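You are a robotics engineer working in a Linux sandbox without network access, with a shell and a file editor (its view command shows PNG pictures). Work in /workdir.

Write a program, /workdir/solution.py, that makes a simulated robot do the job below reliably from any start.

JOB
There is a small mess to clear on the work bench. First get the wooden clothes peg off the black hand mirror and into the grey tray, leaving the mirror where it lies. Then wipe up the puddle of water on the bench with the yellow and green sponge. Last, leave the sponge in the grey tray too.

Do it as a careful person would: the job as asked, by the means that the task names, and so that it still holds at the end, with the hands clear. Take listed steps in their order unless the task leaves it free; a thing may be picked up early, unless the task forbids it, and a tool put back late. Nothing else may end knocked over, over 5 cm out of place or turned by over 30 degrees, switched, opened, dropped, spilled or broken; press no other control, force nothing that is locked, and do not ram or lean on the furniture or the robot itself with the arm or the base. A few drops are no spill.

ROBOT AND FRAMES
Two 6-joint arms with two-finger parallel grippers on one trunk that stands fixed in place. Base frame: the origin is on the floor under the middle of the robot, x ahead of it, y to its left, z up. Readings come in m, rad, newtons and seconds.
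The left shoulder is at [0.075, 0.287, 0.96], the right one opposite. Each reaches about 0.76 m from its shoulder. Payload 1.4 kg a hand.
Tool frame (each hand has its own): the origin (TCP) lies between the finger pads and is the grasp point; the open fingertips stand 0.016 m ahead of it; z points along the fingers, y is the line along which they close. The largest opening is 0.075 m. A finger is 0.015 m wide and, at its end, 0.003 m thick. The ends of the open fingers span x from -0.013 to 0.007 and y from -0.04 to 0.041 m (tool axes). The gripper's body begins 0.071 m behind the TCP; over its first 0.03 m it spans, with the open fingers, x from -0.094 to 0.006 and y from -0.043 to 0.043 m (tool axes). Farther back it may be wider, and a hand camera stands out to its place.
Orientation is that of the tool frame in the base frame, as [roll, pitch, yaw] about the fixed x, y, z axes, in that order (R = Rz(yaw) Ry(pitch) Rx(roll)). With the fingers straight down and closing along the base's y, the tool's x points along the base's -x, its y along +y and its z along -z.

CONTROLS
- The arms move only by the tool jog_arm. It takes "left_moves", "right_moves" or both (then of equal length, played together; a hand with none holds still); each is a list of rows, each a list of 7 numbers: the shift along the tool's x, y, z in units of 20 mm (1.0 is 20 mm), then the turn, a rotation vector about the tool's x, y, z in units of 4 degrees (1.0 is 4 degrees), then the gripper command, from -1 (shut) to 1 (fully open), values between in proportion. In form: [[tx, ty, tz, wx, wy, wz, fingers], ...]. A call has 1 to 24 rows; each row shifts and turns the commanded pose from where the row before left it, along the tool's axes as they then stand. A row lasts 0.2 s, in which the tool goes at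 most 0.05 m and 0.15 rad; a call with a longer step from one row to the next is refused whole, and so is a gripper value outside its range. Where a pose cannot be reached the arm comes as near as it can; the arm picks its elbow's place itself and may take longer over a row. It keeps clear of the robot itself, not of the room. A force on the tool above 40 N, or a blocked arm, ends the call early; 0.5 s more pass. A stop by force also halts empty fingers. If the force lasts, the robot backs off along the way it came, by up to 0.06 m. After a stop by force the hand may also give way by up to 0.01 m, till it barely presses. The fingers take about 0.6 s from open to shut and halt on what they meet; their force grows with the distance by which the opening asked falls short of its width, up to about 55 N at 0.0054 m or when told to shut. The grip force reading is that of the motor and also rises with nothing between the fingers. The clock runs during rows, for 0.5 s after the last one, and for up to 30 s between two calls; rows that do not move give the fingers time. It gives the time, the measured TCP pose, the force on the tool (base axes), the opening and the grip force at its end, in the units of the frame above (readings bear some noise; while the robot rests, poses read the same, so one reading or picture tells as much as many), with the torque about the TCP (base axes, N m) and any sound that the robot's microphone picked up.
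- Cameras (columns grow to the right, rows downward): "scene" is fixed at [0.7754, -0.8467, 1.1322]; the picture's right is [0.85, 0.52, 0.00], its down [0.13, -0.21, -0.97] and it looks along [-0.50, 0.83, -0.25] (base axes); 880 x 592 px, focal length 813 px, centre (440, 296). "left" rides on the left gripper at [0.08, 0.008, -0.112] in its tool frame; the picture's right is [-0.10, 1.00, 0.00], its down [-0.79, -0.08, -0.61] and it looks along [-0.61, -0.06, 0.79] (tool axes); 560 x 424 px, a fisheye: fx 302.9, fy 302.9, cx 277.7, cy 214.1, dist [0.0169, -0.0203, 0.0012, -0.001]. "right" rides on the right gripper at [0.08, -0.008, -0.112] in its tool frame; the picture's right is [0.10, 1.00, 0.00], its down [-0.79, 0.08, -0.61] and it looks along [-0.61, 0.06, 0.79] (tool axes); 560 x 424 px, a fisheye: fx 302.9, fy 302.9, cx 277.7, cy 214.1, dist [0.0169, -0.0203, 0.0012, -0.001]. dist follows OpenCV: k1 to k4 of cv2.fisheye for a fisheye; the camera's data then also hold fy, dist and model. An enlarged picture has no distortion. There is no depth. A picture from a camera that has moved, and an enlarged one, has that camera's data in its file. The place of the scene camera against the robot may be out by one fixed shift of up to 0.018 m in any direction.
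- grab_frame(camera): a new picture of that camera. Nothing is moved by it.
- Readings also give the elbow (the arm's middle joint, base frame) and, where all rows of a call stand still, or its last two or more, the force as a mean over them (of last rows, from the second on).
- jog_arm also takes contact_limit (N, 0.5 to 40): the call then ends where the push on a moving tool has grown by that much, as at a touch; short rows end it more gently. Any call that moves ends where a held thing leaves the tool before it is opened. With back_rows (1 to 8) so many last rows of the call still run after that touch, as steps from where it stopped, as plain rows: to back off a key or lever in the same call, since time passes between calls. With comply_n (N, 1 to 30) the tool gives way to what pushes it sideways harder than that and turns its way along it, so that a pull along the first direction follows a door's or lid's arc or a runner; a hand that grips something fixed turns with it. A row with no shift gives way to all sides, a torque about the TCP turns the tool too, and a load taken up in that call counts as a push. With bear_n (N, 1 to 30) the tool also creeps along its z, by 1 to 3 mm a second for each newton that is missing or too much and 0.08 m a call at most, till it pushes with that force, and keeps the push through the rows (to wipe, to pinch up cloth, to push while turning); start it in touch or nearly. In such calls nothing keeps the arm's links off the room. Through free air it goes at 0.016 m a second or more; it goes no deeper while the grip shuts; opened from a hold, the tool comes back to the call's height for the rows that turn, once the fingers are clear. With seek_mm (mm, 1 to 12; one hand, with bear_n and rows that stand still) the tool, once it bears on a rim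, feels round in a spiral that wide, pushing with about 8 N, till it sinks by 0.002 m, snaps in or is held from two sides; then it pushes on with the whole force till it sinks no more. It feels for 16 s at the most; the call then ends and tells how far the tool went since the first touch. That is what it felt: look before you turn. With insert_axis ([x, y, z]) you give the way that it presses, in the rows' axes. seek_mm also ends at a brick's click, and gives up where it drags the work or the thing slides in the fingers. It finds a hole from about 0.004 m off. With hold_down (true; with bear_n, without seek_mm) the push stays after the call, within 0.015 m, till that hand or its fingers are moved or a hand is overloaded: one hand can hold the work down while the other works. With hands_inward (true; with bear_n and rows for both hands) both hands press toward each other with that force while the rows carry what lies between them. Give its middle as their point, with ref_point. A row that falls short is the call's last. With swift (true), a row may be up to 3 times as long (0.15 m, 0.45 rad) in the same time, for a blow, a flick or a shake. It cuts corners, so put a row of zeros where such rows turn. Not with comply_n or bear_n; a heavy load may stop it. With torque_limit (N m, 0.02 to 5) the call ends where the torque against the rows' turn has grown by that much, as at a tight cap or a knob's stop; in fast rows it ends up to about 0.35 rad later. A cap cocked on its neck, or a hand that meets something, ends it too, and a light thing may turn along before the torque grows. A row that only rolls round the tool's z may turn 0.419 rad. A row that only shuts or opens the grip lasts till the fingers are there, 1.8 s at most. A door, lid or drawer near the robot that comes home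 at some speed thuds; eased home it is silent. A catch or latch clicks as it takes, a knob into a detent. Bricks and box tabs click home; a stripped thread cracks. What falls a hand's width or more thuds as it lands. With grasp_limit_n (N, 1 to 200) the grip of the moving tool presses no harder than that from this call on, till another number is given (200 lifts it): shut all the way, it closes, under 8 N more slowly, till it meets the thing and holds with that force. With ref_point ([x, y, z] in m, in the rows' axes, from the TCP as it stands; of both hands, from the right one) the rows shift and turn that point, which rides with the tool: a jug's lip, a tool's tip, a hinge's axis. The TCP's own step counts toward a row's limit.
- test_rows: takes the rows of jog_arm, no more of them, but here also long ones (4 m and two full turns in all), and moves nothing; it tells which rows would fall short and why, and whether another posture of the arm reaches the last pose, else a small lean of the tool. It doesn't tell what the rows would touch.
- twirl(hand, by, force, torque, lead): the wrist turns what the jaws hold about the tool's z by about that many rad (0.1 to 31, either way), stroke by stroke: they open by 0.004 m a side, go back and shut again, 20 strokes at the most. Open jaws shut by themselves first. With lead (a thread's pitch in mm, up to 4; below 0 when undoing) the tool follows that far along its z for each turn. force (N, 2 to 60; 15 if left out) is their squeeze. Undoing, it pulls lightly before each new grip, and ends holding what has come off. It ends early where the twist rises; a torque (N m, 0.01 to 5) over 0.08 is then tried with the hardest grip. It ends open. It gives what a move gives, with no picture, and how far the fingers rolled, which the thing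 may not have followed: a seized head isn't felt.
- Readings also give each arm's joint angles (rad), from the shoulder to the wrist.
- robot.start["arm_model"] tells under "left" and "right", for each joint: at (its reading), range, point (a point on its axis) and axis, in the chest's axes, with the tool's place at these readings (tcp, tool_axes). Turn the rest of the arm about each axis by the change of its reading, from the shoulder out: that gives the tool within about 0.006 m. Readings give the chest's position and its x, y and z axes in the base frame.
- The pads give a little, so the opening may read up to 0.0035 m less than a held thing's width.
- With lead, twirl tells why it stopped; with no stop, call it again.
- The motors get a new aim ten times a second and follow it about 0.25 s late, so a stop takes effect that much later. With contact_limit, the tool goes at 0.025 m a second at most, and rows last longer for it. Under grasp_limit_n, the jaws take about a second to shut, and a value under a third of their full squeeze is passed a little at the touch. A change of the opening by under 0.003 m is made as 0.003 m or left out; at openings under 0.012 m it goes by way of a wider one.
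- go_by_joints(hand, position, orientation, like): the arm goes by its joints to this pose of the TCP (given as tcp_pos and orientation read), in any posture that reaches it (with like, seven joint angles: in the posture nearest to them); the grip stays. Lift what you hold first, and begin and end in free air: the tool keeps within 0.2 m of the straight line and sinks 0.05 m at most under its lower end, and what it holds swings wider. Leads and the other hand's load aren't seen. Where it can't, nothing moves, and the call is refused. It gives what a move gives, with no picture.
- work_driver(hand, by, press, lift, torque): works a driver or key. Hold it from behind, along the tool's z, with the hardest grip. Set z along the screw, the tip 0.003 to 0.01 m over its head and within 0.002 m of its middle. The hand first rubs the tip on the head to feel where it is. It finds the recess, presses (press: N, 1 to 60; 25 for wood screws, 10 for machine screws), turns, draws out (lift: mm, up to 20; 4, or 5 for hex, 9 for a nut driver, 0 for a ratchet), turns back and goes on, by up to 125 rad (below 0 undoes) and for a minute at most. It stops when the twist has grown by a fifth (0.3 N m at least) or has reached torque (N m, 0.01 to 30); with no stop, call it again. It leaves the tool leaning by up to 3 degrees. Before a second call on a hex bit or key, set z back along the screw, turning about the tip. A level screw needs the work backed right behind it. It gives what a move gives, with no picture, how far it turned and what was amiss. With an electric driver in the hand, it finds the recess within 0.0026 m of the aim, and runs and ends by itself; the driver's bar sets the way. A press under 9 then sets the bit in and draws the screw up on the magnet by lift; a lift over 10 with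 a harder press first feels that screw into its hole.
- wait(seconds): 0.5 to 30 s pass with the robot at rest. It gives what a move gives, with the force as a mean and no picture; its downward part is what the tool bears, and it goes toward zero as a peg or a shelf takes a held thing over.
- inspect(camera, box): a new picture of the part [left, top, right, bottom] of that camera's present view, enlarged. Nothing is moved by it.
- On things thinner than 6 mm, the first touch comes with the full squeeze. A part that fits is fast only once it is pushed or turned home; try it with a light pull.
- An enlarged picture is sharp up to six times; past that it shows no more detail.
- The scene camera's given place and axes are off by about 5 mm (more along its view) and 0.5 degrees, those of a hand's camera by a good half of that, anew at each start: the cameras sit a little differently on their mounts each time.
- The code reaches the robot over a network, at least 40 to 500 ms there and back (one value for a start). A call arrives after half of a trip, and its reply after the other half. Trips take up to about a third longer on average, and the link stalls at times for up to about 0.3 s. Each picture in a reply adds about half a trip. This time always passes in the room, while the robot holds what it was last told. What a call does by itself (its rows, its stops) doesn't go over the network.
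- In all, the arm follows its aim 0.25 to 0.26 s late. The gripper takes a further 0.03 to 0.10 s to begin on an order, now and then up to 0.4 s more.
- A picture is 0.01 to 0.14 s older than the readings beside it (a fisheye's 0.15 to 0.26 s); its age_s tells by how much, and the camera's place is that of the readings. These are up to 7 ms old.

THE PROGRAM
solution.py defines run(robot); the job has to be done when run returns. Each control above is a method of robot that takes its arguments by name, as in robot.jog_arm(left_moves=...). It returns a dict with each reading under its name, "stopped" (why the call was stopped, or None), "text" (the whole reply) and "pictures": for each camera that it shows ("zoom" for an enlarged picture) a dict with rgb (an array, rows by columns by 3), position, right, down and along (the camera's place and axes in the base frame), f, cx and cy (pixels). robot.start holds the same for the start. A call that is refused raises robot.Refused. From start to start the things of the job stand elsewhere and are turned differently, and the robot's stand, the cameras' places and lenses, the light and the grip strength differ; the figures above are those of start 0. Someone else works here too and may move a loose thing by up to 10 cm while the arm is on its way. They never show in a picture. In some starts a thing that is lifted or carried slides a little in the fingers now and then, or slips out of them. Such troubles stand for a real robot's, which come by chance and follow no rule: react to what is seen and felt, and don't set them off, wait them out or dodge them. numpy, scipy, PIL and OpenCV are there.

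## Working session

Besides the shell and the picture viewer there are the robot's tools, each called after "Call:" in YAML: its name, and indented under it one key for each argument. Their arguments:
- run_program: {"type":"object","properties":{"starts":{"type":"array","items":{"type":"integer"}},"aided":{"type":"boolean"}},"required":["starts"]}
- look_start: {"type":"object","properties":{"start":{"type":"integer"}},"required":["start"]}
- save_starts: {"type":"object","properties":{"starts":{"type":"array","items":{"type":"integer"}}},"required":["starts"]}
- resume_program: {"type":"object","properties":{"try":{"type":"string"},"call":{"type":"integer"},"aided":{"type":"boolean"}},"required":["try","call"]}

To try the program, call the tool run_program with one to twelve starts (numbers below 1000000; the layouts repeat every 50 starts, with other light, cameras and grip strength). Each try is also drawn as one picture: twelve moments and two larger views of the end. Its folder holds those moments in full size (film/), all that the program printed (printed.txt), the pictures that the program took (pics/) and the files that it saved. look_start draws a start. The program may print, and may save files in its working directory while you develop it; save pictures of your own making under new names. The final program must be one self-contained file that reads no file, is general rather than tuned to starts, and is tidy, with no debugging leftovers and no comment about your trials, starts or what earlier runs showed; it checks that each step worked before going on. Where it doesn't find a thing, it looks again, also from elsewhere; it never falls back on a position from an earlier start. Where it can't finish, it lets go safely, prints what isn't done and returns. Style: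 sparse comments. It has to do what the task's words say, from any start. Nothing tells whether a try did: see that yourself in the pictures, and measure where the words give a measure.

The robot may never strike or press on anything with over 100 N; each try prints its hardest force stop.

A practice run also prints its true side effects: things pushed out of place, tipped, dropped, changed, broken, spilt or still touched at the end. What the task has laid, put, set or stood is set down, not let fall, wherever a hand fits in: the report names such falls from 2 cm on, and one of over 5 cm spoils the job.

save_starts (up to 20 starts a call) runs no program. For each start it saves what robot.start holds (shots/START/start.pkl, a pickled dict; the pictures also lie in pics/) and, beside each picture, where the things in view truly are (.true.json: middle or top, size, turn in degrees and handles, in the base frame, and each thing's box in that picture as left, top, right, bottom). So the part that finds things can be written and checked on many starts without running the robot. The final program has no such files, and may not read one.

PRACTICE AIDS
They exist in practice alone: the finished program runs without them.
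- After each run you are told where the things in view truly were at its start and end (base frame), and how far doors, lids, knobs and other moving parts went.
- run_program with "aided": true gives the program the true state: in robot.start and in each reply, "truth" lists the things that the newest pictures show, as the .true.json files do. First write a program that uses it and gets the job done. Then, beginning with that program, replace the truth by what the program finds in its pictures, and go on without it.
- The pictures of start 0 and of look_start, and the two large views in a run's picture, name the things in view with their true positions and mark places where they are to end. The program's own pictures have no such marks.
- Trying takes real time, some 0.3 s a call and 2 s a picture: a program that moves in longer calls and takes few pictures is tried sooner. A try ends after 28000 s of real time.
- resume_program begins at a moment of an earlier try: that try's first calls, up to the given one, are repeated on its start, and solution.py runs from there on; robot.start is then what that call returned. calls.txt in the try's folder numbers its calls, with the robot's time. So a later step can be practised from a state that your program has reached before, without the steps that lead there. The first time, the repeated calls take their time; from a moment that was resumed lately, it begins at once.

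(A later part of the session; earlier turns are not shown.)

```bash
cd /workdir && cat src/e_act.py dev/dbg.py dev/mk.sh dev/ov.py dev/ed.py
```

```text
# ---------------------------------------------------------------- acting

# Poses to look from (x, y, z, yaw in degrees); the last of each hand is where it waits.
VIEWPOINTS = {"left": [(0.33, 0.10, 1.07, 0), (0.31, 0.38, 1.07, -15)],
              "right": [(0.33, -0.12, 1.07, 10), (0.31, -0.36, 1.07, 35)]}


def viewpoint(side, index):
    *p, yaw = VIEWPOINTS[side][index]
    return np.array(p), attitude(rad(yaw), rad(28))


class Hand:
    def __init__(self, side):
        self.side = side
        self.command, self.grip = 1.0, None
        self.mount_error, self.white = np.zeros(3), None
        self.open_views, self.looked_from = [], None

    def read(self, reply):
        self.p = np.array(reply[f"{self.side}_tcp_pos"])
        self.R = Rotation.from_euler("xyz", reply[f"{self.side}_orientation"]).as_matrix()
        self.gap, self.force = reply[f"{self.side}_finger_gap"], reply[f"{self.side}_finger_force"]

    def holds(self, name):
        least, most = HOLDS[name].gaps
        return least < self.gap < most and self.force > 0.3 * HOLDS[name].force

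    def calibrate(self, view):
        if len(self.open_views) < 5 and self.gap > OPEN - 0.001:
            view.mount = view.mount - self.mount_error
            self.open_views.append(view)
            error = mount_error(self.open_views)
            if error is not None and norm(error) < 0.012:
                self.mount_error = error
            view.mount = view.mount + self.mount_error


class Job:
    def __init__(self, robot):
        self.robot, self.world = robot, World()
        self.hands = {side: Hand(side) for side in SIGN}
        self.relays = dict.fromkeys(LOOSE, 0)
        self.deeper = dict.fromkeys(LOOSE, 0.0)
        self.spill = None
        self.read(robot.start)
        for side, hand in self.hands.items():
            hand.calibrate(View(robot.start["pictures"][side], hand))

    def read(self, reply):
        for hand in self.hands.values():
            hand.read(reply)
        return reply

    def pose(self, hand):
        return self.world.true(hand.side, hand.p, hand.R)

    def balls(self, hand):
        p, R = self.pose(hand)
        return arm_balls(p, R, posture(hand.side, p, R), hand.gap)

    def held(self):
        return [hand.grip.name for hand in self.hands.values() if hand.grip]

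    # -- moving

    def jog(self, hand, rows, **options):
        rows = [[*map(float, row), hand.command] for row in rows]
        for i in range(0, len(rows), 24):
            reply = self.read(self.robot.jog_arm(**{f"{hand.side}_moves": rows[i:i + 24]}, **options))
            self.follow_load(hand)
            if reply["stopped"]:
                raise Trouble(f"the {hand.side} arm stopped: {reply['stopped']}")

    def follow_load(self, hand):
        if hand.grip:
            name, (p, R) = hand.grip.name, self.pose(hand)
            ahead = np.cross(R[:, 1], UP)
            self.world.set(name, np.r_[(p + hand.grip.back * ahead)[:2], np.arctan2(ahead[1], ahead[0])])
            if not hand.holds(name):
                hand.grip = None
                raise Trouble(f"the {name} slipped out of the fingers")

    def settle(self, hand):
        for _ in range(4):
            before = hand.p
            self.read(self.robot.wait(seconds=0.5))
            if norm(hand.p - before) < 0.0008:
                break
        self.follow_load(hand)

    def follow(self, hand, poses, step):
        """Go through these poses in rows of at most `step`, easing in and out."""
        ps, Rs = zip((hand.p, hand.R), *(self.world.reading(hand.side, *pose) for pose in poses))
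        ps, Rs = np.array(ps), Rotation.from_matrix(np.array(Rs))
        turns = (Rs[:-1].inv() * Rs[1:]).magnitude()
        run = np.r_[0, np.cumsum(np.maximum(norm(np.diff(ps, axis=0)) / step, turns / 0.1) + 1e-6)]
        t = np.linspace(0, 1, int(np.ceil(1.2 * run[-1])) + 2)
        at = np.clip(run[-1] * (t - 0.2 * np.sin(2 * np.pi * t) / (2 * np.pi)), 0, run[-1])
        ps, Rs = vec(*(np.interp(at, run, c) for c in ps.T)), Slerp(run, Rs)(at)
        back = Rs[:-1].inv()
        self.jog(hand, np.c_[back.apply(np.diff(ps, axis=0)) / 0.02, (back * Rs[1:]).as_rotvec() / rad(4)])
        self.settle(hand)

    def miss(self, hand, p, R):
        now = self.pose(hand)
        return max(norm(p - now[0]), 0.06 * norm(turn_of(R @ now[1].T)))

    def reach(self, hand, p, R, tolerance, tries=3):
        """Go straight to a pose, making up for what the soft joints fall short."""
        for _ in range(tries):
            if self.miss(hand, p, R) > tolerance:
                self.follow(hand, [(p, R)], 0.012)

    def travel(self, hand, p, R):
        if self.miss(hand, p, R) > 0.02:
            way = route(self.world, hand.side, self.pose(hand), (p, R), hand.gap, hand.grip,
                        self.balls(self.hands[OTHER[hand.side]]))
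            self.follow(hand, way, 0.02 if hand.grip else 0.03)
        self.reach(hand, p, R, 0.008, 2)

    def rise(self, hand, height):
        p, R = self.pose(hand)
        self.reach(hand, raised(hand.side, p, height), R, 0.006, 2)

    def park(self, hand):
        self.travel(hand, *self.world.true(hand.side, *viewpoint(hand.side, -1)))
        self.open(hand, OPEN)

    def open(self, hand, gap):
        command = 2 * gap / OPEN - 1
        hand.grip = None
        if command != hand.command:
            hand.command = command
            self.jog(hand, np.zeros((2, 6)))

    # -- looking

    def view_of(self, picture, hand):
        world, view = self.world, View(picture, hand)
        view.camera = view.camera_for(world[hand.side])
        view.hide_gripper(hand.gap)
        centres, radii = self.balls(self.hands[OTHER[hand.side]])
        view.hide_balls(centres, radii + 0.012)
        if world.bottle_spot is not None:
            view.hide_balls(*world.bottle_balls())
        for holder in self.hands.values():
            if holder.grip:
                name, (p, R) = holder.grip.name, self.pose(holder)
                floor = p[2] + (load_points(holder.grip) @ R[2]).mean()
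                for part in world.corners(name, world[name], floor):
                    view.cover(view.hidden, part, int(0.012 * view.f / norm(p - view.camera[0])))
        if hand.white is None:
            hand.white = view.bench_colour()
        view.develop(hand.white)
        return view

    def look(self, hand):
        joints = posture(hand.side, hand.p, hand.R).joints
        moved = 0 if hand.looked_from is None else min(norm(joints - hand.looked_from), 1.5)
        hand.looked_from = joints
        self.world.loosen(hand.side, 0.0005 + 0.008 * moved, 0.003 + 0.025 * moved)
        picture = self.robot.grab_frame(camera=hand.side)["pictures"][hand.side]
        hand.calibrate(View(picture, hand))
        view = self.view_of(picture, hand)
        view.seen = self.world.observe(view, self.held())
        return view

    def tour(self, enough=lambda seen: False):
        """Look from the viewpoints until what was seen is enough; both hands end where they wait."""
        views, seen = [], set()
        for side, index in product(SIGN, (0, 1)):
            hand = self.hands[side]
            self.travel(hand, *self.world.true(side, *viewpoint(side, index)))
            views.append(self.look(hand))
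            views[-1].tray = self.world["tray"]
            seen |= views[-1].seen
            if index and enough(seen):
                break
        return views, seen

    def survey(self):
        """Find everything, before the hands come down anywhere."""
        world = self.world
        for hand in self.hands.values():
            self.follow(hand, [(vec(*hand.p[:2], 1.07), hand.R)], 0.03)
        for _ in range(3):
            views, seen = self.tour()
            if world.known < set(MODELS):
                continue
            world.pin("mirror")
            world.bottle_spot, clearness = find_bottle(world, [(v, v.tray) for v in views if "tray" in v.seen])
            for view in views:
                view.hide_balls(*world.bottle_balls())
            maps = np.array([tint_map(world, view, (), 1.5) for view in views])
            world.water = self.spill = find_puddle(world, maps)
            coloured = np.abs(maps[:, 1]) > 0.1
            world.clutter = CELLS[coloured.any(0) & (coloured | np.isnan(maps[:, 1])).all(0)][::5]
            if clearness > 0.25 and len(world.water):
                world.sponge_spot = sponge_spot(world)
                return
        raise Trouble("not everything was found on the bench")

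    def check_water(self, hand):
        """Look closely where the puddle was; what can't be seen keeps its old state."""
        world, view = self.world, self.look(hand)
        area = CELLS[cKDTree(self.spill).query(CELLS, distance_upper_bound=0.03)[0] < 0.03]
        pixels = view.pixels(at_height(area, BENCH))
        middle, half = (pixels.min(0) + pixels.max(0)) / 2, max(np.ptp(pixels, axis=0).max() / 2, 36)
        box = np.r_[middle - half, middle + half].clip(0, np.tile(view.hidden.shape[::-1], 2))
        if (box[2:] - box[:2]).min() < 20:
            return 0.0
        zoom = self.robot.inspect(camera=hand.side, box=[int(v) for v in box])["pictures"]["zoom"]
        zoom = self.view_of(zoom, hand)
        maps = tint_map(world, zoom, self.held(), 0.002 * zoom.f / norm(zoom.camera[0] - vec(*area.mean(0), BENCH)))
        world.water, share = water_left(maps, area, self.spill, world.water)
        return share

    # -- steps of the job

    def aim(self, hand, name, target, tolerance):
        """Bring the hand to a pose that goes by the thing's place, checking it in the picture."""
        for _ in range(4):
            before = self.world[name]
            self.reach(hand, *target(), tolerance / 2, 2)
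            if name not in self.look(hand).seen or norm((self.world[name] - before)[:2]) > 0.02:
                raise Trouble(f"the {name} isn't where it was")
            if self.miss(hand, *target()) < tolerance:
                return
        if self.miss(hand, *target()) > 2 * tolerance:
            raise Trouble(f"the hand doesn't get to the {name}")

    def pick(self, name):
        world, hold = self.world, HOLDS[name]
        for _ in range(4):
            best = plan(world, name, self.relays[name])
            if best is None:
                raise Trouble(f"no grip on the {name} is within reach")
            grip, hand = best.grip, self.hands[best.grip.side]
            _, pose, roll = pick_options(world, grip)
            p, R = grip_pose(grip, pose, world.floor(name, pose), roll)
            self.park(self.hands[OTHER[hand.side]])
            self.travel(hand, raised(hand.side, entry(grip, p, R), 0.03), R)
            if name not in self.look(hand).seen:
                raise Trouble(f"the {name} isn't where it was")
            cost, now, roll = pick_options(world, grip)
            if cost < IMPOSSIBLE and norm((now - pose)[:2]) < 0.03 and abs(wrap(now[2] - pose[2])) < 0.35:
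                break
        else:
            raise Trouble(f"the {name} can't be lined up with")

        def grasp():
            pose = world[name]
            pose[2] = now[2] + wrap(pose[2] - now[2], np.pi)
            return grip_pose(grip, pose, world.floor(name, pose) - self.deeper[name], roll)

        self.open(hand, hold.opening)
        self.aim(hand, name, lambda: (entry(grip, *grasp()), grasp()[1]), 0.003)
        self.aim(hand, name, grasp, 0.0025)
        hand.command = -1.0
        self.jog(hand, np.zeros((1, 6)), grasp_limit_n=hold.force)
        self.settle(hand)
        if not hand.holds(name):
            self.deeper[name] += 0.002 if hand.gap < hold.gaps[0] else -0.002
            raise Trouble(f"the fingers didn't close on the {name}")
        hand.grip, self.deeper[name] = grip, 0.0
        p, R = self.pose(hand)
        lift = BENCH + CARRY - world.floor(name, world[name])
        self.reach(hand, raised(hand.side, p, lift), attitude(now[2], grip.pitch), 0.006, 2)

    def carry(self, hand, pose):
        """Bring the load above a pose; gives the tool's pose that sets it down there."""
        p, R = grip_pose(hand.grip, pose, self.world.floor(hand.grip.name, pose))
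        self.travel(hand, raised(hand.side, p, CARRY), R)
        self.look(hand)
        self.reach(hand, raised(hand.side, p, 0.025), R, 0.003)
        return p, R

    def wipe(self, hand):
        world = self.world
        cost, path = best_wipe(world, hand.grip, wipe_options(world))
        if cost >= IMPOSSIBLE:
            raise Trouble("the water is out of reach")
        p, R = self.carry(hand, path[0])
        self.reach(hand, p, R, 0.002, 2)
        points = grip_pose(hand.grip, path, BENCH)[0]
        press = (self.pose(hand)[0][2] - p[2] - 0.012) * UP
        self.follow(hand, [(point + press, R) for point in points], 0.01)
        self.rise(hand, CARRY + 0.01)
        world.water = world.water[:0]

    def put(self, hand, pose):
        grip = hand.grip
        p, R = self.carry(hand, pose)
        if grip.name == "sponge" and not len(self.world.water) and self.world.in_tray("sponge"):
            self.check_water(self.hands[OTHER[hand.side]])
            if len(self.world.water):
                return self.rise(hand, CARRY - 0.025)
        self.reach(hand, p - 0.002 * UP, R, 0.003, 2)
        self.open(hand, HOLDS[grip.name].opening)
        self.follow(hand, [(entry(grip, *self.pose(hand)), R)], 0.01)
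        self.rise(hand, 0.035)
        if grip.name not in self.look(hand).seen:
            raise Trouble(f"the {grip.name} doesn't show where it was put")

    def deliver(self, hand):
        name = hand.grip.name
        best = plan(self.world, name, self.relays[name], hand.grip)
        if best is None:
            raise Trouble(f"the {name} can't be taken anywhere with this grip")
        if best.wipe:
            return self.wipe(hand)
        self.relays[name] += not best.final
        self.put(hand, best.spot)

    def undone(self):
        world = self.world
        steps = (("peg", "the peg isn't in the tray", not world.in_tray("peg")),
                 ("sponge", "the water isn't wiped up", len(world.water) > 0),
                 ("sponge", "the sponge isn't in the tray", not world.in_tray("sponge")))
        return [(name, text) for name, text, left in steps if left]

    def inspect_result(self):
        for hand in self.hands.values():
            self.park(hand)
        seen = set()
        for side, hand in self.hands.items():
            self.travel(hand, *self.world.true(side, *viewpoint(side, 0)))
            share = self.check_water(hand)
            seen |= self.look(hand).seen
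            self.park(hand)
            seen |= self.look(hand).seen
            if share > 0.9 and seen >= set(LOOSE):
                return
        raise Trouble("the result can't be seen")

    def recover(self):
        """Free the empty hands and look at the bench again."""
        for hand in self.hands.values():
            if hand.grip is None and self.pose(hand)[0][2] < BENCH + 0.09:
                self.open(hand, max(hand.gap + 0.01, HOLDS["peg"].opening) if hand.gap < 0.03 else OPEN)
                self.rise(hand, 0.06)
        if not self.held():
            for hand in self.hands.values():
                self.park(hand)
            self.tour(lambda seen: seen >= set(SLABS))

    def work(self):
        self.survey()
        troubles, lost = 0, False
        for _ in range(60):
            try:
                if lost:
                    self.recover()
                    lost = False
                holder = next((hand for hand in self.hands.values() if hand.grip), None)
                if holder:
                    self.deliver(holder)
                elif self.undone():
                    self.pick(self.undone()[0][0])
                else:
                    self.inspect_result()
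                    if not self.undone():
                        return
            except Trouble as trouble:
                print(f"{trouble}; looking again")
                troubles, lost = troubles + 1, True
                if troubles > 14:
                    raise
        raise Trouble("too many tries")


def run(robot):
    job = Job(robot)
    try:
        job.work()
        print("Done: peg and sponge are in the tray, and the bench is dry.")
    except Trouble as trouble:
        print(f"Not finished: {trouble}")
"""development wrapper: logs to log.txt, saves overlays"""
import sys,time,traceback,pickle,os; sys.path.insert(0,'/workdir/dev')
import core; from core import *
np.set_printoptions(precision=3,suppress=True,linewidth=200)
def overlay(w,view,seen=None):
    im=view.rgb.copy(); im[view.hidden>0]=im[view.hidden>0]*.8+(0,0,35); im=im.clip(0,255).astype(np.uint8)
    for name in w.known:
        P,_=w.edge_points(view,name,w[name]); P=P[np.isfinite(P[:,2])]
        for u in view.pixels(P): cv2.circle(im,(int(u[0]),int(u[1])),1,(255,0,255) if seen is None or name in seen else (0,255,255),-1)
    if len(w.water):
        for u in view.pixels(at_height(w.water[::(9 if len(w.water)>200 else 1)],BENCH)): cv2.circle(im,(int(u[0]),int(u[1])),0,(0,0,255),-1)
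    return im[::-1,::-1,::-1].copy()
def run(robot):
    LOG=open('log.txt','w',buffering=1); S=dict(n=0,clock=0,truth={},calls=0); L=lambda *a: print('%5.0f'%S['clock'],*a,file=LOG); os.makedirs('ov',exist_ok=True); summary=[]
    class Proxy:
        Refused=robot.Refused; start=robot.start
        def __getattr__(s,k):
            def f(**kw):
                r=getattr(robot,k)(**kw); S['clock']=r.get('clock',S['clock']); S['calls']+=1
                for t in r.get('truth',[]) or []: S['truth'][t['name']]=t
                if r.get('stopped'): L('STOPPED',S['calls'],r['stopped'],r['text'][:300].replace('\n',' '))
                return r
            return f
    def wrapm(name,post=None,pre=None):
        f=getattr(Job,name); f=getattr(f,'orig',f)
        def g(self,*a,**k):
            if pre: pre(self,*a,**k)
            r=f(self,*a,**k)
            if post: post(self,r,*a,**k)
            return r
        g.orig=f; setattr(Job,name,g)
    def plook(j,v,hand):
        S['n']+=1; im=overlay(j.world,v,v.seen); cv2.putText(im,f"{S['n']} {hand.side} t{S['clock']:.0f}",(5,20),0,.7,(0,255,255),2); cv2.imwrite(f"ov/{S['n']:03d}.jpg",im)
        w=j.world; L(' look',S['n'],hand.side[0],' '.join(f'{n[0]}{v.fits[n]:.1f}' for n in MODELS if n in v.seen),'fix',np.round(w[hand.side][:3]*1000),np.round(np.degrees(w[hand.side][3:]),1),'tcp',j.pose(hand)[0],'sp',w['sponge'],'peg',w['peg'])
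    wrapm('look',plook)
    def pfollow(j,r,hand,poses,step):
        p,R=j.pose(hand); L('   move',hand.side[0],len(poses),p,'err',np.round((p-poses[-1][0])*1000,1),'%.1f'%np.degrees(norm(turn_of(R@poses[-1][1].T))),'gap %.4f %.1fN'%(hand.gap,hand.force),'D %.3f'%posture(hand.side,hand.p,hand.R).stretch,'#',S['calls'])
    wrapm('follow',pfollow)
    for n in ('pick','put','wipe','recover','inspect_result','park'):
        wrapm(n,None,lambda j,*a,n=n:L(n.upper(),*[getattr(x,'side',x) for x in a],'#',S['calls']))
    wrapm('survey',lambda j,r:L('survey water',len(j.world.water),j.world.water.mean(0),np.ptp(j.world.water,axis=0),'bottle',j.world.bottle,'mount',[h.mount_error*1000 for h in j.hands.values()]))
    wrapm('check_water',lambda j,r,h:L('WATER',len(j.world.water),'share %.2f'%r))
    def patch(name,post):
        f=getattr(core,name); f=getattr(f,'orig',f)
        def g(*a,**k):
            r=f(*a,**k); post(r,*a,**k); return r
        g.orig=f; setattr(core,name,g)
    patch('plan',lambda P,w,name,relays,held=None:L('  plan',name,'held' if held else '',P and '%.1f %s pitch %.0f back %.3f wipe %s final %s %s'%(P.cost,P.grip.side,np.degrees(P.grip.pitch),P.grip.back,P.wipe,P.final,P.spot)))
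    def pw(r,maps,area,spill,before):
        wet=np.nan_to_num(wetness(maps),nan=.3).reshape(CELL_ROWS,-1); a=np.nan_to_num(maps[1]).reshape(CELL_ROWS,-1)
        i0,j0=((area.min(0)-CELLS[0])/CELL).astype(int); i1,j1=((area.max(0)-CELLS[0])/CELL).astype(int)
        cv2.imwrite(f"ov/{S['n']:03d}w.jpg",cv2.resize(np.hstack([wet[i0:i1,j0:j1][::-1,::-1]*255,(128+a[i0:i1,j0:j1][::-1,::-1]*2500).clip(0,255)]).astype(np.uint8),None,fx=4,fy=4,interpolation=cv2.INTER_NEAREST))
    patch('water_left',pw)
    core.print=lambda *a:(L('PRINT',*a),print(*[str(x)[:110] for x in a]))
    try: core.run(Proxy())
    except Exception: L(traceback.format_exc()); print(traceback.format_exc()[-500:])
    L('END calls',S['calls'],'looks',S['n'])
cd /workdir; cat src/*.py > dev/core.py; python3 -m pyflakes dev/core.py 2>/dev/null; python3 -c "import sys; sys.path.insert(0,'dev'); import core"
if [ "$1" = final ]; then cp dev/core.py solution.py; else printf 'import sys\nsys.path.insert(0,"/workdir/dev")\nfrom dbg import run\n' > solution.py; fi
import sys,glob,cv2,numpy as np,os; sys.path.insert(0,'/workdir/dev')
from mt import mont
ims=[]; w=int(sys.argv[2]); cols=int(sys.argv[3])
for run in sys.argv[1].split(','):
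    d=sorted(glob.glob(f'/workdir/runs/*_start{run}'))[-1] if '_' not in run else '/workdir/runs/'+run
    fs=sorted(glob.glob(d+'/ov/*.jpg'))
    if len(sys.argv)>4:
        keep=set()
        for a in sys.argv[4].split(','):
            lo,hi=(a.split('-')+[a])[:2]; keep|=set(range(int(lo),int(hi)+1))
        fs=[f for f in fs if int(os.path.basename(f)[:3]) in keep]
    for f in fs:
        im=cv2.imread(f)[:,:,::-1]
        ims.append(np.vstack([im[:26],im[110:]]) if im.shape[0]==424 else im)
mont(ims,cols,'/workdir/tmp/m0.png',w)
def sub(f,a,b,n=1):
    f={'a':'a_geom','b':'b_see','c':'c_map','d':'d_plan','e':'e_act'}[f]; f=f'/workdir/src/{f}.py'
    s=open(f).read(); assert s.count(a)>=1,(f,a); assert n==0 or s.count(a)==n,(s.count(a),a); open(f,'w').write(s.replace(a,b))
```

```bash
cd /workdir && bash dev/mk.sh && cat solution.py
```

```text
import sys
sys.path.insert(0,"/workdir/dev")
from dbg import run
```

Call:
run_program:
  starts: [0,1]

```text
start 0: the program ran to its end; ended at 304 s after 229 calls; force stops 0; side effects: none; picture: runs/008_start0/film.png
truly, at the start (base frame, m): clothes peg middle [0.496, -0.2, 0.817], turned -90.0 degrees; tray middle [0.481, 0.242, 0.808], turned 106.0 degrees; sponge middle [0.599, -0.017, 0.816]; hand mirror middle [0.5, -0.2, 0.806], turned -90.0 degrees; labelled spray trigger middle [0.442, 0.167, 0.978], turned to -0.0 degrees (shut 0.0, open 22.0); labelled spray head middle [0.46, 0.174, 0.91], turned 23.0 degrees; labelled spray bottle middle [0.465, 0.177, 0.886], turned 23.0 degrees; beige jaw middle [0.504, -0.196, 0.817], turned to -0.0 degrees (shut 0.0, open 16.0)
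truly, at the end (base frame, m): clothes peg middle [0.532, 0.32, 0.809], turned 90.0 degrees; tray middle [0.481, 0.242, 0.808], turned 106.0 degrees; sponge middle [0.458, 0.268, 0.82]; hand mirror middle [0.5, -0.2, 0.806], turned -90.0 degrees; labelled spray trigger middle [0.442, 0.167, 0.978], turned to -0.0 degrees (shut 0.0, open 22.0); labelled spray head middle [0.46, 0.174, 0.91], turned 23.0 degrees; labelled spray bottle middle [0.465, 0.177, 0.886], turned 23.0 degrees; beige jaw middle [0.525, 0.316, 0.809], turned to -0.0 degrees (shut 0.0, open 16.0)
truly, parts that move: labelled spray trigger turns from 0 (shut) to 22 (open) degrees: -0 at the start, -0 to -0 on the way, -0 at the end; beige jaw turns from 0 (shut) to 16 (open) degrees: -0 at the start, -0 to -0 on the way, -0 at the end; top left drawer slides from 0 (shut) to 400 (open) mm: 0 at the start, 0 to 0 on the way, 0 at the end; left cupboard door turns from 0 (shut) to 95 (open) degrees: 0 at the start, 0 to 0 on the way, 0 at the end; middle left drawer slides from 0 (shut) to 400 (open) mm: 0 at the start, 0 to 0 on the way, 0 at the end
no clear way for the arm; looking again
Done: peg and sponge are in the tray, and the bench is dry.

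start 1: the program ran to its end; ended at 340 s after 184 calls; force stops 0; side effects: none; picture: runs/008_start1/film.png
truly, at the start (base frame, m): clothes peg middle [0.446, -0.2, 0.817], turned -90.0 degrees; tray middle [0.465, 0.244, 0.808], turned 178.0 degrees; sponge middle [0.544, -0.033, 0.816]; hand mirror middle [0.45, -0.2, 0.806], turned -90.0 degrees; labelled spray trigger middle [0.525, 0.184, 0.978], turned to -0.0 degrees (shut 0.0, open 22.0); labelled spray head middle [0.523, 0.203, 0.91], turned 95.0 degrees; labelled spray bottle middle [0.522, 0.209, 0.886], turned 95.0 degrees; beige jaw middle [0.454, -0.196, 0.817], turned to -0.0 degrees (shut 0.0, open 16.0); top left drawer middle [0.54, 0.135, 0.667], slid to 0.0 (shut 0.0, open 0.4)
truly, at the end (base frame, m): clothes peg middle [0.416, 0.291, 0.809], turned -16.0 degrees; tray middle [0.465, 0.244, 0.808], turned 178.0 degrees; sponge middle [0.419, 0.22, 0.82]; hand mirror middle [0.45, -0.2, 0.806], turned -90.0 degrees; labelled spray head middle [0.523, 0.203, 0.91], turned 95.0 degrees; beige jaw middle [0.414, 0.299, 0.809], turned to -0.0 degrees (shut 0.0, open 16.0); labelled spray trigger middle [0.525, 0.184, 0.978], turned to -0.0 degrees (shut 0.0, open 22.0); labelled spray bottle middle [0.522, 0.209, 0.886], turned 95.0 degrees
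truly, parts that move: labelled spray trigger turns from 0 (shut) to 22 (open) degrees: -0 at the start, -0 to -0 on the way, -0 at the end; beige jaw turns from 0 (shut) to 16 (open) degrees: -0 at the start, -0 to -0 on the way, -0 at the end; top left drawer slides from 0 (shut) to 400 (open) mm: 0 at the start, 0 to 0 on the way, 0 at the end; left cupboard door turns from 0 (shut) to 95 (open) degrees: 0 at the start, 0 to 0 on the way, 0 at the end; middle left drawer slides from 0 (shut) to 400 (open) mm: 0 at the start, 0 to 0 on the way, 0 at the end
Done: peg and sponge are in the tray, and the bench is dry.
```

```bash
cd /workdir && cat runs/008_start0/log.txt | cut -c1-190
```

```text
    2    move l 1 [0.258 0.087 1.031] err [  0.1   0.3 -39.2] 0.6 gap 0.0749 0.0N D 0.432 # 2
    4    move r 1 [ 0.263 -0.458  1.035] err [ -0.6   0.4 -35.2] 0.5 gap 0.0749 0.0N D 0.415 # 4
    8    move l 24 [0.327 0.099 1.069] err [-3.  -0.8 -1.1] 0.5 gap 0.0749 0.1N D 0.429 # 6
    8  look 1 l f0.9 t0.9 m0.9 s0.8 p0.9 fix [-4.  2. -0.] [-1.4 -3.1 -0.2] tcp [0.323 0.102 1.068] sp [ 0.605 -0.013  2.639] peg [ 0.503 -0.194  1.593]
   15    move l 24 [0.31  0.385 1.07 ] err [4.3 2.9 0.5] 0.8 gap 0.0749 0.1N D 0.394 # 9
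   15  look 2 l f0.9 t0.9 m0.9 p0.9 fix [-3. 13.  3.] [ 0.8 -2.8  0.5] tcp [0.311 0.395 1.073] sp [ 0.605 -0.011  2.645] peg [ 0.505 -0.193  1.608]
   21    move r 24 [ 0.331 -0.122  1.071] err [ 0.6 -1.9  1.4] 0.3 gap 0.0749 0.0N D 0.419 # 12
   21  look 3 r f0.9 t0.9 m0.9 s0.9 p0.9 fix [-0.  5.  1.] [ 0.1 -0.7 -1. ] tcp [ 0.33  -0.117  1.072] sp [ 0.607 -0.013  2.647] peg [ 0.508 -0.197  1.61 ]
   25    move r 24 [ 0.312 -0.354  1.069] err [ 2.4  1.7 -2.2] 0.3 gap 0.0749 0.0N D 0.397 # 15
   25  look 4 r f0.9 t0.8 m0.9 s1.0 p0.9 fix [ 0. -2. -1.] [ 1.  -1.3 -0.7] tcp [ 0.313 -0.36   1.067] sp [ 0.608 -0.011  2.663] peg [ 0.507 -0.198  1.602]
   25   plan sponge  18.0 left pitch 42 back 0.018 wipe True final True [0.477 0.282 4.719]
   25 survey water 941 [0.489 0.006] [0.062 0.076] bottle [0.471 0.181] mount [array([-0.693,  0.841,  2.312]), array([ 2.123, -0.007,  0.11 ])]
   25 PICK peg # 16
   25   plan peg  22.3 right pitch 10 back 0.000 wipe False final False [ 0.441 -0.088 -1.309]
   25 PARK left # 16
   32    move r 24 [ 0.493 -0.203  0.882] err [-3.   2.1  4.2] 1.1 gap 0.0749 0.2N D 0.459 # 18
   32  look 5 r f0.9 m0.9 p0.9 fix [ 7. -2.  1.] [-0.1 -0.5 -1.2] tcp [ 0.5   -0.202  0.883] sp [ 0.608 -0.012  2.66 ] peg [ 0.507 -0.198  1.571]
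   36    move r 1 [ 0.509 -0.201  0.852] err [2.  1.5 4.7] 1.1 gap 0.0358 0.2N D 0.455 # 22
   38    move r 1 [ 0.507 -0.202  0.846] err [-0.7 -0.2 -1.4] 0.5 gap 0.0358 0.0N D 0.454 # 24
   38  look 6 r f0.6 m0.9 p0.9 fix [ 7. -0.  1.] [-0.3 -0.3 -1. ] tcp [ 0.507 -0.201  0.846] sp [ 0.608 -0.012  2.66 ] peg [ 0.508 -0.199  1.564]
   40    move r 1 [ 0.507 -0.204  0.843] err [-0.9 -0.4 -4.4] 0.6 gap 0.0358 0.0N D 0.453 # 27
   42    move r 1 [ 0.506 -0.203  0.842] err [-1.8 -0.  -5.6] 0.6 gap 0.0358 0.1N D 0.451 # 29
   42  look 7 r f0.6 m0.9 p0.9 fix [7. 0. 0.] [-0.4 -0.4 -1. ] tcp [ 0.506 -0.203  0.842] sp [ 0.608 -0.012  2.659] peg [ 0.508 -0.198  1.567]
   45    move r 1 [ 0.506 -0.204  0.844] err [-1.8 -1.  -3.5] 0.7 gap 0.0358 0.1N D 0.452 # 32
   47    move r 1 [ 0.509 -0.203  0.849] err [ 1.  -0.2  0.9] 0.1 gap 0.0358 0.1N D 0.454 # 34
   47  look 8 r f0.7 m0.9 p0.9 fix [ 7. -0.  0.] [-0.4 -0.2 -0.9] tcp [ 0.509 -0.204  0.848] sp [ 0.608 -0.012  2.659] peg [ 0.508 -0.198  1.567]
   49    move r 1 [ 0.512 -0.2    0.841] err [ 4.6 -0.3  9.4] 1.4 gap 0.0358 0.2N D 0.449 # 37
   52    move r 1 [ 0.508 -0.201  0.834] err [ 0.4 -0.5  2.4] 0.5 gap 0.0358 0.0N D 0.447 # 39
   52  look 9 r f0.7 m0.9 p0.9 fix [ 8. -1.  0.] [-0.5 -0.1 -1. ] tcp [ 0.509 -0.201  0.834] sp [ 0.608 -0.012  2.659] peg [ 0.508 -0.198  1.564]
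   54    move r 1 [ 0.507 -0.2    0.831] err [-0.9 -0.2 -0.6] 0.3 gap 0.0358 0.1N D 0.448 # 42
   54  look 10 r f0.6 m0.9 p0.9 fix [ 8. -1.  0.] [-0.5 -0.  -1. ] tcp [ 0.507 -0.201  0.831] sp [ 0.608 -0.012  2.659] peg [ 0.508 -0.198  1.565]
   60    move r 1 [ 0.497 -0.203  0.853] err [ 1.8  0.  -7.2] 0.6 gap 0.0131 14.9N D 0.444 # 47
   62    move r 1 [ 0.494 -0.203  0.86 ] err [-1.3 -0.8 -0.3] 0.6 gap 0.0131 14.9N D 0.444 # 49
   62   plan peg held 21.3 right pitch 10 back 0.000 wipe False final False [ 0.441 -0.087 -1.309]
   62 PUT right [ 0.441 -0.087 -1.309] # 49
   72    move r 24 [ 0.424 -0.093  0.862] err [-2.4  0.5  0.3] 0.8 gap 0.0131 14.8N D 0.417 # 52
   72  look 11 r m0.9 s0.9 fix [3. 3. 2.] [ 0.3 -0.2 -0.9] tcp [ 0.42  -0.088  0.863] sp [ 0.605 -0.011  2.656] peg [ 0.424 -0.093 -1.296]
   75    move r 1 [ 0.43  -0.087  0.852] err [-1.7  2.5  7.5] 0.7 gap 0.0131 14.7N D 0.423 # 55
   77    move r 1 [ 0.434 -0.089  0.847] err [2.3 0.8 2.5] 0.9 gap 0.0131 14.7N D 0.423 # 57
   79    move r 1 [ 0.432 -0.091  0.843] err [-0.5 -0.8 -1.7] 0.3 gap 0.0131 14.5N D 0.423 # 59
   82    move r 1 [ 0.437 -0.088  0.82 ] err [-3.7 -2.6  1.9] 0.9 gap 0.0131 15.2N D 0.426 # 61
   84    move r 1 [ 0.44  -0.086  0.82 ] err [-0.4 -0.6  2.1] 0.4 gap 0.0131 14.8N D 0.427 # 63
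   88    move r 1 [ 0.442 -0.087  0.824] err [  1.6   1.  -12.1] 0.4 gap 0.0358 0.0N D 0.429 # 66
   90    move r 1 [ 0.433 -0.092  0.859] err [2.8 1.5 0.3] 0.4 gap 0.0358 0.0N D 0.428 # 68
   90  look 12 r m0.9 s0.9 p0.8 fix [3. 5. 2.] [ 0.4 -0.1 -0.7] tcp [ 0.433 -0.091  0.86 ] sp [ 0.605 -0.012  2.652] peg [ 0.445 -0.096 -1.303]
   90 PICK peg # 69
   90   plan peg  17.5 left pitch 26 back 0.000 wipe False final True [0.535 0.31  4.717]
   90 PARK right # 69
   98    move r 24 [ 0.313 -0.358  1.069] err [ 0.  -3.  -3.4] 0.7 gap 0.0358 0.1N D 0.397 # 72
  106    move l 24 [ 0.426 -0.078  0.873] err [-6.3 -5.4  6.4] 0.6 gap 0.0749 0.1N D 0.476 # 75
  108    move l 1 [ 0.432 -0.072  0.869] err [-0.2  0.8  2.1] 0.2 gap 0.0749 0.0N D 0.477 # 77
  108  look 13 l f0.6 m0.9 s0.9 p0.7 fix [2. 4. 3.] [-0.5 -1.5  1.1] tcp [ 0.438 -0.076  0.868] sp [ 0.605 -0.01   2.654] peg [ 0.446 -0.099 -1.302]
  112    move l 1 [ 0.443 -0.083  0.836] err [0.4 0.4 0.1] 0.3 gap 0.0358 0.0N D 0.486 # 81
  112  look 14 l f0.7 m1.0 s0.8 p0.8 fix [3. 4. 3.] [-0.2 -1.3  1. ] tcp [ 0.443 -0.083  0.836] sp [ 0.606 -0.01   2.656] peg [ 0.445 -0.093 -1.299]
  115    move l 1 [ 0.438 -0.076  0.822] err [ -2.8   1.6 -14.1] 1.9 gap 0.0358 0.0N D 0.480 # 84
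  117    move l 1 [ 0.441 -0.078  0.837] err [0.6 0.1 1.1] 0.4 gap 0.0358 0.0N D 0.478 # 86
  117  look 15 l f0.7 m1.0 s0.9 p0.7 fix [3. 5. 3.] [-0.2 -1.1  0.9] tcp [ 0.441 -0.077  0.837] sp [ 0.606 -0.01   2.652] peg [ 0.446 -0.096 -1.298]
  119    move l 1 [ 0.445 -0.082  0.845] err [ 2.4 -0.3  8.8] 1.2 gap 0.0358 0.0N D 0.481 # 89
  121    move l 1 [ 0.444 -0.082  0.842] err [ 1.7 -1.   6.3] 1.0 gap 0.0358 0.1N D 0.481 # 91
  121  look 16 l f0.8 m0.9 s0.9 p0.7 fix [4. 6. 3.] [-0.2 -1.2  0.9] tcp [ 0.445 -0.082  0.843] sp [ 0.606 -0.011  2.65 ] peg [ 0.446 -0.097 -1.301]
  124    move l 1 [ 0.442 -0.081  0.835] err [ 0.7  0.7 -1.4] 0.2 gap 0.0358 0.0N D 0.481 # 94
  126    move l 1 [ 0.442 -0.082  0.835] err [ 0.2  0.4 -1.4] 0.1 gap 0.0358 0.0N D 0.481 # 96
  126  look 17 l f0.7 m1.0 s0.8 p0.7 fix [5. 6. 3.] [-0.1 -1.2  1. ] tcp [ 0.443 -0.081  0.834] sp [ 0.607 -0.011  2.649] peg [ 0.447 -0.1   -1.304]
  128    move l 1 [ 0.444 -0.095  0.821] err [-1.5 -0.3  0.7] 0.4 gap 0.0358 0.1N D 0.489 # 99
  130    move l 1 [ 0.445 -0.095  0.819] err [-0.6 -0.3 -0.6] 0.4 gap 0.0358 0.1N D 0.490 # 101
  130  look 18 l f0.7 m0.9 p0.7 fix [5. 6. 2.] [-0.2 -1.1  1. ] tcp [ 0.445 -0.095  0.819] sp [ 0.607 -0.011  2.648] peg [ 0.448 -0.101 -1.299]
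  137    move l 1 [ 0.432 -0.082  0.848] err [ -1.5   1.3 -12.3] 1.0 gap 0.0128 14.2N D 0.481 # 106
  139    move l 1 [ 0.433 -0.083  0.858] err [-0.9  0.5 -2.8] 0.6 gap 0.0128 14.3N D 0.483 # 108
  139   plan peg held 15.4 left pitch 26 back 0.000 wipe False final True [0.534 0.311 4.718]
  139 PUT left [0.534 0.311 4.718] # 108
  152    move l 24 [0.518 0.316 0.876] err [0.7 0.4 9.7] 2.0 gap 0.0128 14.1N D 0.465 # 112
  154    move l 1 [0.519 0.316 0.867] err [ 1.1 -0.1  1.2] 0.4 gap 0.0128 14.7N D 0.470 # 114
  154  look 19 l t0.9 m0.8 fix [ 4. 10.  1.] [ 0.7 -2.4  1.2] tcp [0.518 0.319 0.866] sp [ 0.607 -0.011  2.649] peg [ 0.519  0.316 -1.57 ]
  157    move l 1 [0.524 0.317 0.849] err [-0.5  1.2  0.4] 0.8 gap 0.0128 13.7N D 0.474 # 117
  159    move l 1 [0.534 0.316 0.822] err [-0.6 -0.4  0.2] 0.5 gap 0.0128 13.5N D 0.478 # 119
  163    move l 1 [0.535 0.314 0.828] err [  1.1  -1.4 -10.2] 0.3 gap 0.0358 0.0N D 0.480 # 122
  166    move l 1 [0.52  0.314 0.86 ] err [-0.5  0.4 -3.1] 0.4 gap 0.0358 0.0N D 0.476 # 124
  166  look 20 l t0.8 m1.0 p0.7 fix [6. 9. 1.] [ 0.8 -2.4  0.8] tcp [0.521 0.313 0.86 ] sp [ 0.606 -0.011  2.652] peg [ 0.534  0.316 -1.569]
  166 PICK sponge # 125
  166   plan sponge  17.9 left pitch 42 back 0.018 wipe True final True [ 0.466  0.279 -1.289]
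  166 PARK right # 125
  166 PRINT no clear way for the arm; looking again
  166 RECOVER # 125
  171    move l 1 [0.496 0.312 0.918] err [-1.5 -0.9 -1.6] 0.6 gap 0.0749 0.0N D 0.475 # 128
  171 PARK left # 128
  177    move l 24 [0.315 0.389 1.072] err [-0.4  0.1  1.4] 1.3 gap 0.0749 0.1N D 0.389 # 130
  177 PARK right # 130
  181    move l 24 [0.336 0.11  1.073] err [0.2 1.3 2.5] 0.2 gap 0.0749 0.1N D 0.433 # 132
  181  look 21 l f0.9 t1.0 m0.9 s0.8 p0.9 fix [-2.  0. -0.] [-1.4 -3.1  0.6] tcp [0.328 0.102 1.072] sp [ 0.607 -0.014  2.648] peg [ 0.535  0.322 -1.576]
  186    move l 24 [0.309 0.382 1.068] err [ 1.4  1.5 -1.7] 1.1 gap 0.0749 0.0N D 0.390 # 135
  186  look 22 l f0.9 t0.9 m0.9 s0.8 p0.9 fix [-4. 10.  3.] [ 0.7 -2.8  0.8] tcp [0.307 0.392 1.071] sp [ 0.607 -0.015  2.674] peg [ 0.536  0.325 -1.58 ]
  186 PICK sponge # 136
  186   plan sponge  17.7 left pitch 42 back 0.018 wipe True final True [ 0.466  0.279 -1.296]
  186 PARK right # 136
  194    move l 24 [0.555 0.003 0.903] err [-5.5 -5.  14. ] 0.9 gap 0.0749 0.1N D 0.469 # 139
  196    move l 1 [0.56  0.007 0.888] err [-0.7 -1.3 -1.1] 0.3 gap 0.0749 0.1N D 0.470 # 141
  196  look 23 l m0.9 s0.9 fix [ 1. -3.  4.] [-0.6 -1.8  0.7] tcp [ 0.566 -0.007  0.889] sp [ 0.605 -0.017  2.649] peg [ 0.536  0.325 -1.58 ]
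  199    move l 1 [ 0.572 -0.001  0.859] err [ 2.  -2.   0.8] 0.4 gap 0.0749 0.0N D 0.463 # 144
  201    move l 1 [0.567 0.003 0.85 ] err [-2.6  1.9 -8.8] 1.0 gap 0.0749 0.1N D 0.459 # 146
  201  look 24 l m0.8 s0.9 fix [ 1. -4.  5.] [-0.5 -1.7  0.6] tcp [0.566 0.002 0.85 ] sp [ 0.606 -0.018  2.648] peg [ 0.536  0.325 -1.58 ]
  203    move l 1 [0.568 0.002 0.852] err [-1.8  1.9 -6.4] 0.6 gap 0.0749 0.0N D 0.459 # 149
  205    move l 1 [0.571 0.    0.857] err [ 0.7 -0.1 -1.6] 0.1 gap 0.0749 0.1N D 0.461 # 151
  205  look 25 l m0.8 s0.9 fix [ 1. -3.  4.] [-0.5 -1.7  0.6] tcp [0.571 0.    0.857] sp [ 0.606 -0.019  2.646] peg [ 0.536  0.325 -1.58 ]
  208    move l 1 [ 0.589 -0.011  0.839] err [-0.8 -0.6 11.6] 0.7 gap 0.0749 0.0N D 0.475 # 154
  210    move l 1 [ 0.592 -0.011  0.829] err [ 2.3 -0.8  1.8] 0.4 gap 0.0749 0.0N D 0.477 # 156
  210  look 26 l m0.9 s0.9 fix [ 1. -3.  5.] [-0.4 -1.5  0.6] tcp [ 0.592 -0.011  0.83 ] sp [ 0.606 -0.018  2.617] peg [ 0.536  0.325 -1.58 ]
  214    move l 1 [ 0.592 -0.01   0.828] err [ 2.  -0.7  0.5] 0.3 gap 0.0749 0.1N D 0.477 # 160
  216    move l 1 [ 0.59  -0.009  0.824] err [-0.9  0.3 -4.1] 0.4 gap 0.0749 0.1N D 0.475 # 162
  216  look 27 l m0.8 s0.7 fix [ 1. -3.  5.] [-0.3 -1.4  0.6] tcp [ 0.59  -0.009  0.824] sp [ 0.606 -0.021  2.687] peg [ 0.536  0.325 -1.58 ]
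  218    move l 1 [ 0.589 -0.011  0.824] err [-0.9  2.4 -3.2] 0.3 gap 0.0749 0.0N D 0.475 # 165
  220    move l 1 [ 0.59  -0.013  0.829] err [0.8 0.4 1.6] 0.4 gap 0.0749 0.1N D 0.477 # 167
  220  look 28 l m0.8 s0.9 fix [ 2. -2.  5.] [-0.4 -1.4  0.7] tcp [ 0.591 -0.012  0.829] sp [ 0.605 -0.02   2.636] peg [ 0.536  0.325 -1.58 ]
  222    move l 1 [ 0.59  -0.014  0.829] err [ 0.6 -2.1  1.7] 0.6 gap 0.0749 0.1N D 0.477 # 170
  224    move l 1 [ 0.589 -0.011  0.825] err [-0.8  0.7 -2.5] 0.4 gap 0.0749 0.1N D 0.475 # 172
  224  look 29 l m0.8 s0.9 fix [ 1. -2.  4.] [-0.3 -1.3  0.7] tcp [ 0.588 -0.011  0.825] sp [ 0.606 -0.018  2.62 ] peg [ 0.536  0.325 -1.58 ]
  231    move l 1 [ 0.576 -0.003  0.858] err [ -0.    0.4 -10.2] 1.3 gap 0.0400 5.6N D 0.470 # 177
  233    move l 1 [ 0.573 -0.003  0.868] err [-2.9  1.  -0.1] 0.5 gap 0.0400 6.2N D 0.466 # 179
  233   plan sponge held 13.1 left pitch 42 back 0.018 wipe True final True [ 0.466  0.279 -1.296]
  233 WIPE left # 179
  239    move l 24 [0.433 0.048 0.869] err [ 1.4 -1.7  1.3] 0.7 gap 0.0400 6.4N D 0.405 # 181
  239  look 30 l f0.7 p0.9 fix [ 1. -2.  3.] [-0.8 -1.   0.8] tcp [0.433 0.048 0.867] sp [0.448 0.057 0.528] peg [ 0.533  0.324 -1.605]
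  242    move l 1 [0.438 0.046 0.86 ] err [1.1 0.1 9.5] 1.1 gap 0.0400 6.5N D 0.405 # 184
  244    move l 1 [0.436 0.047 0.849] err [-0.8  2.  -1.5] 0.5 gap 0.0400 6.3N D 0.403 # 186
  246    move l 1 [0.443 0.042 0.829] err [-2.8  2.1  2.7] 0.9 gap 0.0403 6.7N D 0.408 # 188
  248    move l 1 [0.445 0.04  0.828] err [-0.5  0.5  1.6] 0.4 gap 0.0403 7.0N D 0.409 # 190
  255    move l 6 [ 0.491 -0.015  0.825] err [6.  6.1 9.8] 1.4 gap 0.0403 7.1N D 0.479 # 192
  258    move l 1 [ 0.475 -0.008  0.856] err [  1.2  -5.3 -21.4] 1.0 gap 0.0400 6.1N D 0.470 # 194
  261    move l 1 [ 0.47  -0.004  0.875] err [-3.8 -1.3 -2.8] 1.0 gap 0.0400 5.9N D 0.470 # 197
  261   plan sponge held 9.3 left pitch 42 back 0.018 wipe False final True [ 0.466  0.279 -1.296]
  261 PUT left [ 0.466  0.279 -1.296] # 197
  271    move l 24 [0.442 0.294 0.88 ] err [-2.6 -2.4  8.3] 1.3 gap 0.0400 5.8N D 0.372 # 200
  273    move l 1 [0.447 0.297 0.872] err [2.5 0.6 0.5] 0.2 gap 0.0400 6.5N D 0.379 # 202
  273  look 31 l t0.9 p0.9 fix [ 5. 13.  0.] [-0.3 -1.4 -0.1] tcp [0.451 0.311 0.87 ] sp [ 0.452  0.279 -1.296] peg [ 0.534  0.327 -1.569]
  275    move l 1 [0.453 0.3   0.858] err [2.  3.6 3.3] 0.7 gap 0.0400 6.3N D 0.370 # 205
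  277    move l 1 [0.451 0.297 0.853] err [-0.2  0.7 -1.8] 0.3 gap 0.0400 6.1N D 0.367 # 207
  277  look 32 r f0.9 t0.9 m0.9 fix [ 1. -1.  4.] [ 0.6 -0.7 -1.1] tcp [ 0.309 -0.364  1.074] sp [ 0.456  0.279 -1.294] peg [ 0.534  0.327 -1.574]
  277 WATER 0 share 1.00
  280    move l 1 [0.459 0.295 0.83 ] err [-2.2 -1.   2. ] 0.2 gap 0.0403 7.0N D 0.367 # 211
  282    move l 1 [0.461 0.294 0.828] err [-0.4 -1.9  0.5] 0.5 gap 0.0403 7.0N D 0.369 # 213
  286    move l 1 [0.458 0.298 0.846] err [ -0.6  -2.1 -14. ] 1.6 gap 0.0749 0.1N D 0.377 # 216
  289    move l 1 [0.444 0.299 0.881] err [-0.   1.6  0.4] 0.4 gap 0.0749 0.0N D 0.377 # 218
  289  look 33 l t0.9 m0.8 s0.9 p0.9 fix [ 3. 11. -0.] [ 0.6 -1.9  0.3] tcp [0.442 0.298 0.881] sp [ 0.463  0.277 -1.279] peg [ 0.534  0.328 -1.576]
  289 INSPECT_RESULT # 219
  289 PARK left # 219
  294    move l 24 [0.313 0.388 1.07 ] err [-0.4 -2.9  0. ] 0.9 gap 0.0749 0.0N D 0.388 # 221
  294 PARK right # 221
  298    move l 24 [0.332 0.115 1.072] err [-0.7  3.3  1.9] 0.4 gap 0.0749 0.1N D 0.431 # 223
  298  look 34 l f0.9 t0.9 m0.9 s0.9 p0.9 fix [-3.  1. -0.] [-1.4 -3.1  0.6] tcp [0.326 0.104 1.072] sp [ 0.462  0.271 -1.273] peg [ 0.535  0.323 -1.582]
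  298 WATER 0 share 1.00
  298  look 35 l f0.9 t0.9 m0.9 s0.9 p0.9 fix [-3.  1. -1.] [-1.4 -3.2  0.6] tcp [0.326 0.104 1.071] sp [ 0.462  0.271 -1.274] peg [ 0.535  0.323 -1.577]
  298 PARK left # 226
  304    move l 24 [0.307 0.377 1.071] err [ 0.7 -3.1  1.1] 0.9 gap 0.0749 0.0N D 0.390 # 228
  304  look 36 l f0.9 t0.9 m0.9 s0.9 p0.9 fix [-4.  9.  1.] [ 0.7 -3.   0.8] tcp [0.306 0.386 1.072] sp [ 0.462  0.273 -1.274] peg [ 0.536  0.324 -1.568]
  304 PRINT Done: peg and sponge are in the tray, and the bench is dry.
  304 END calls 229 looks 36
```

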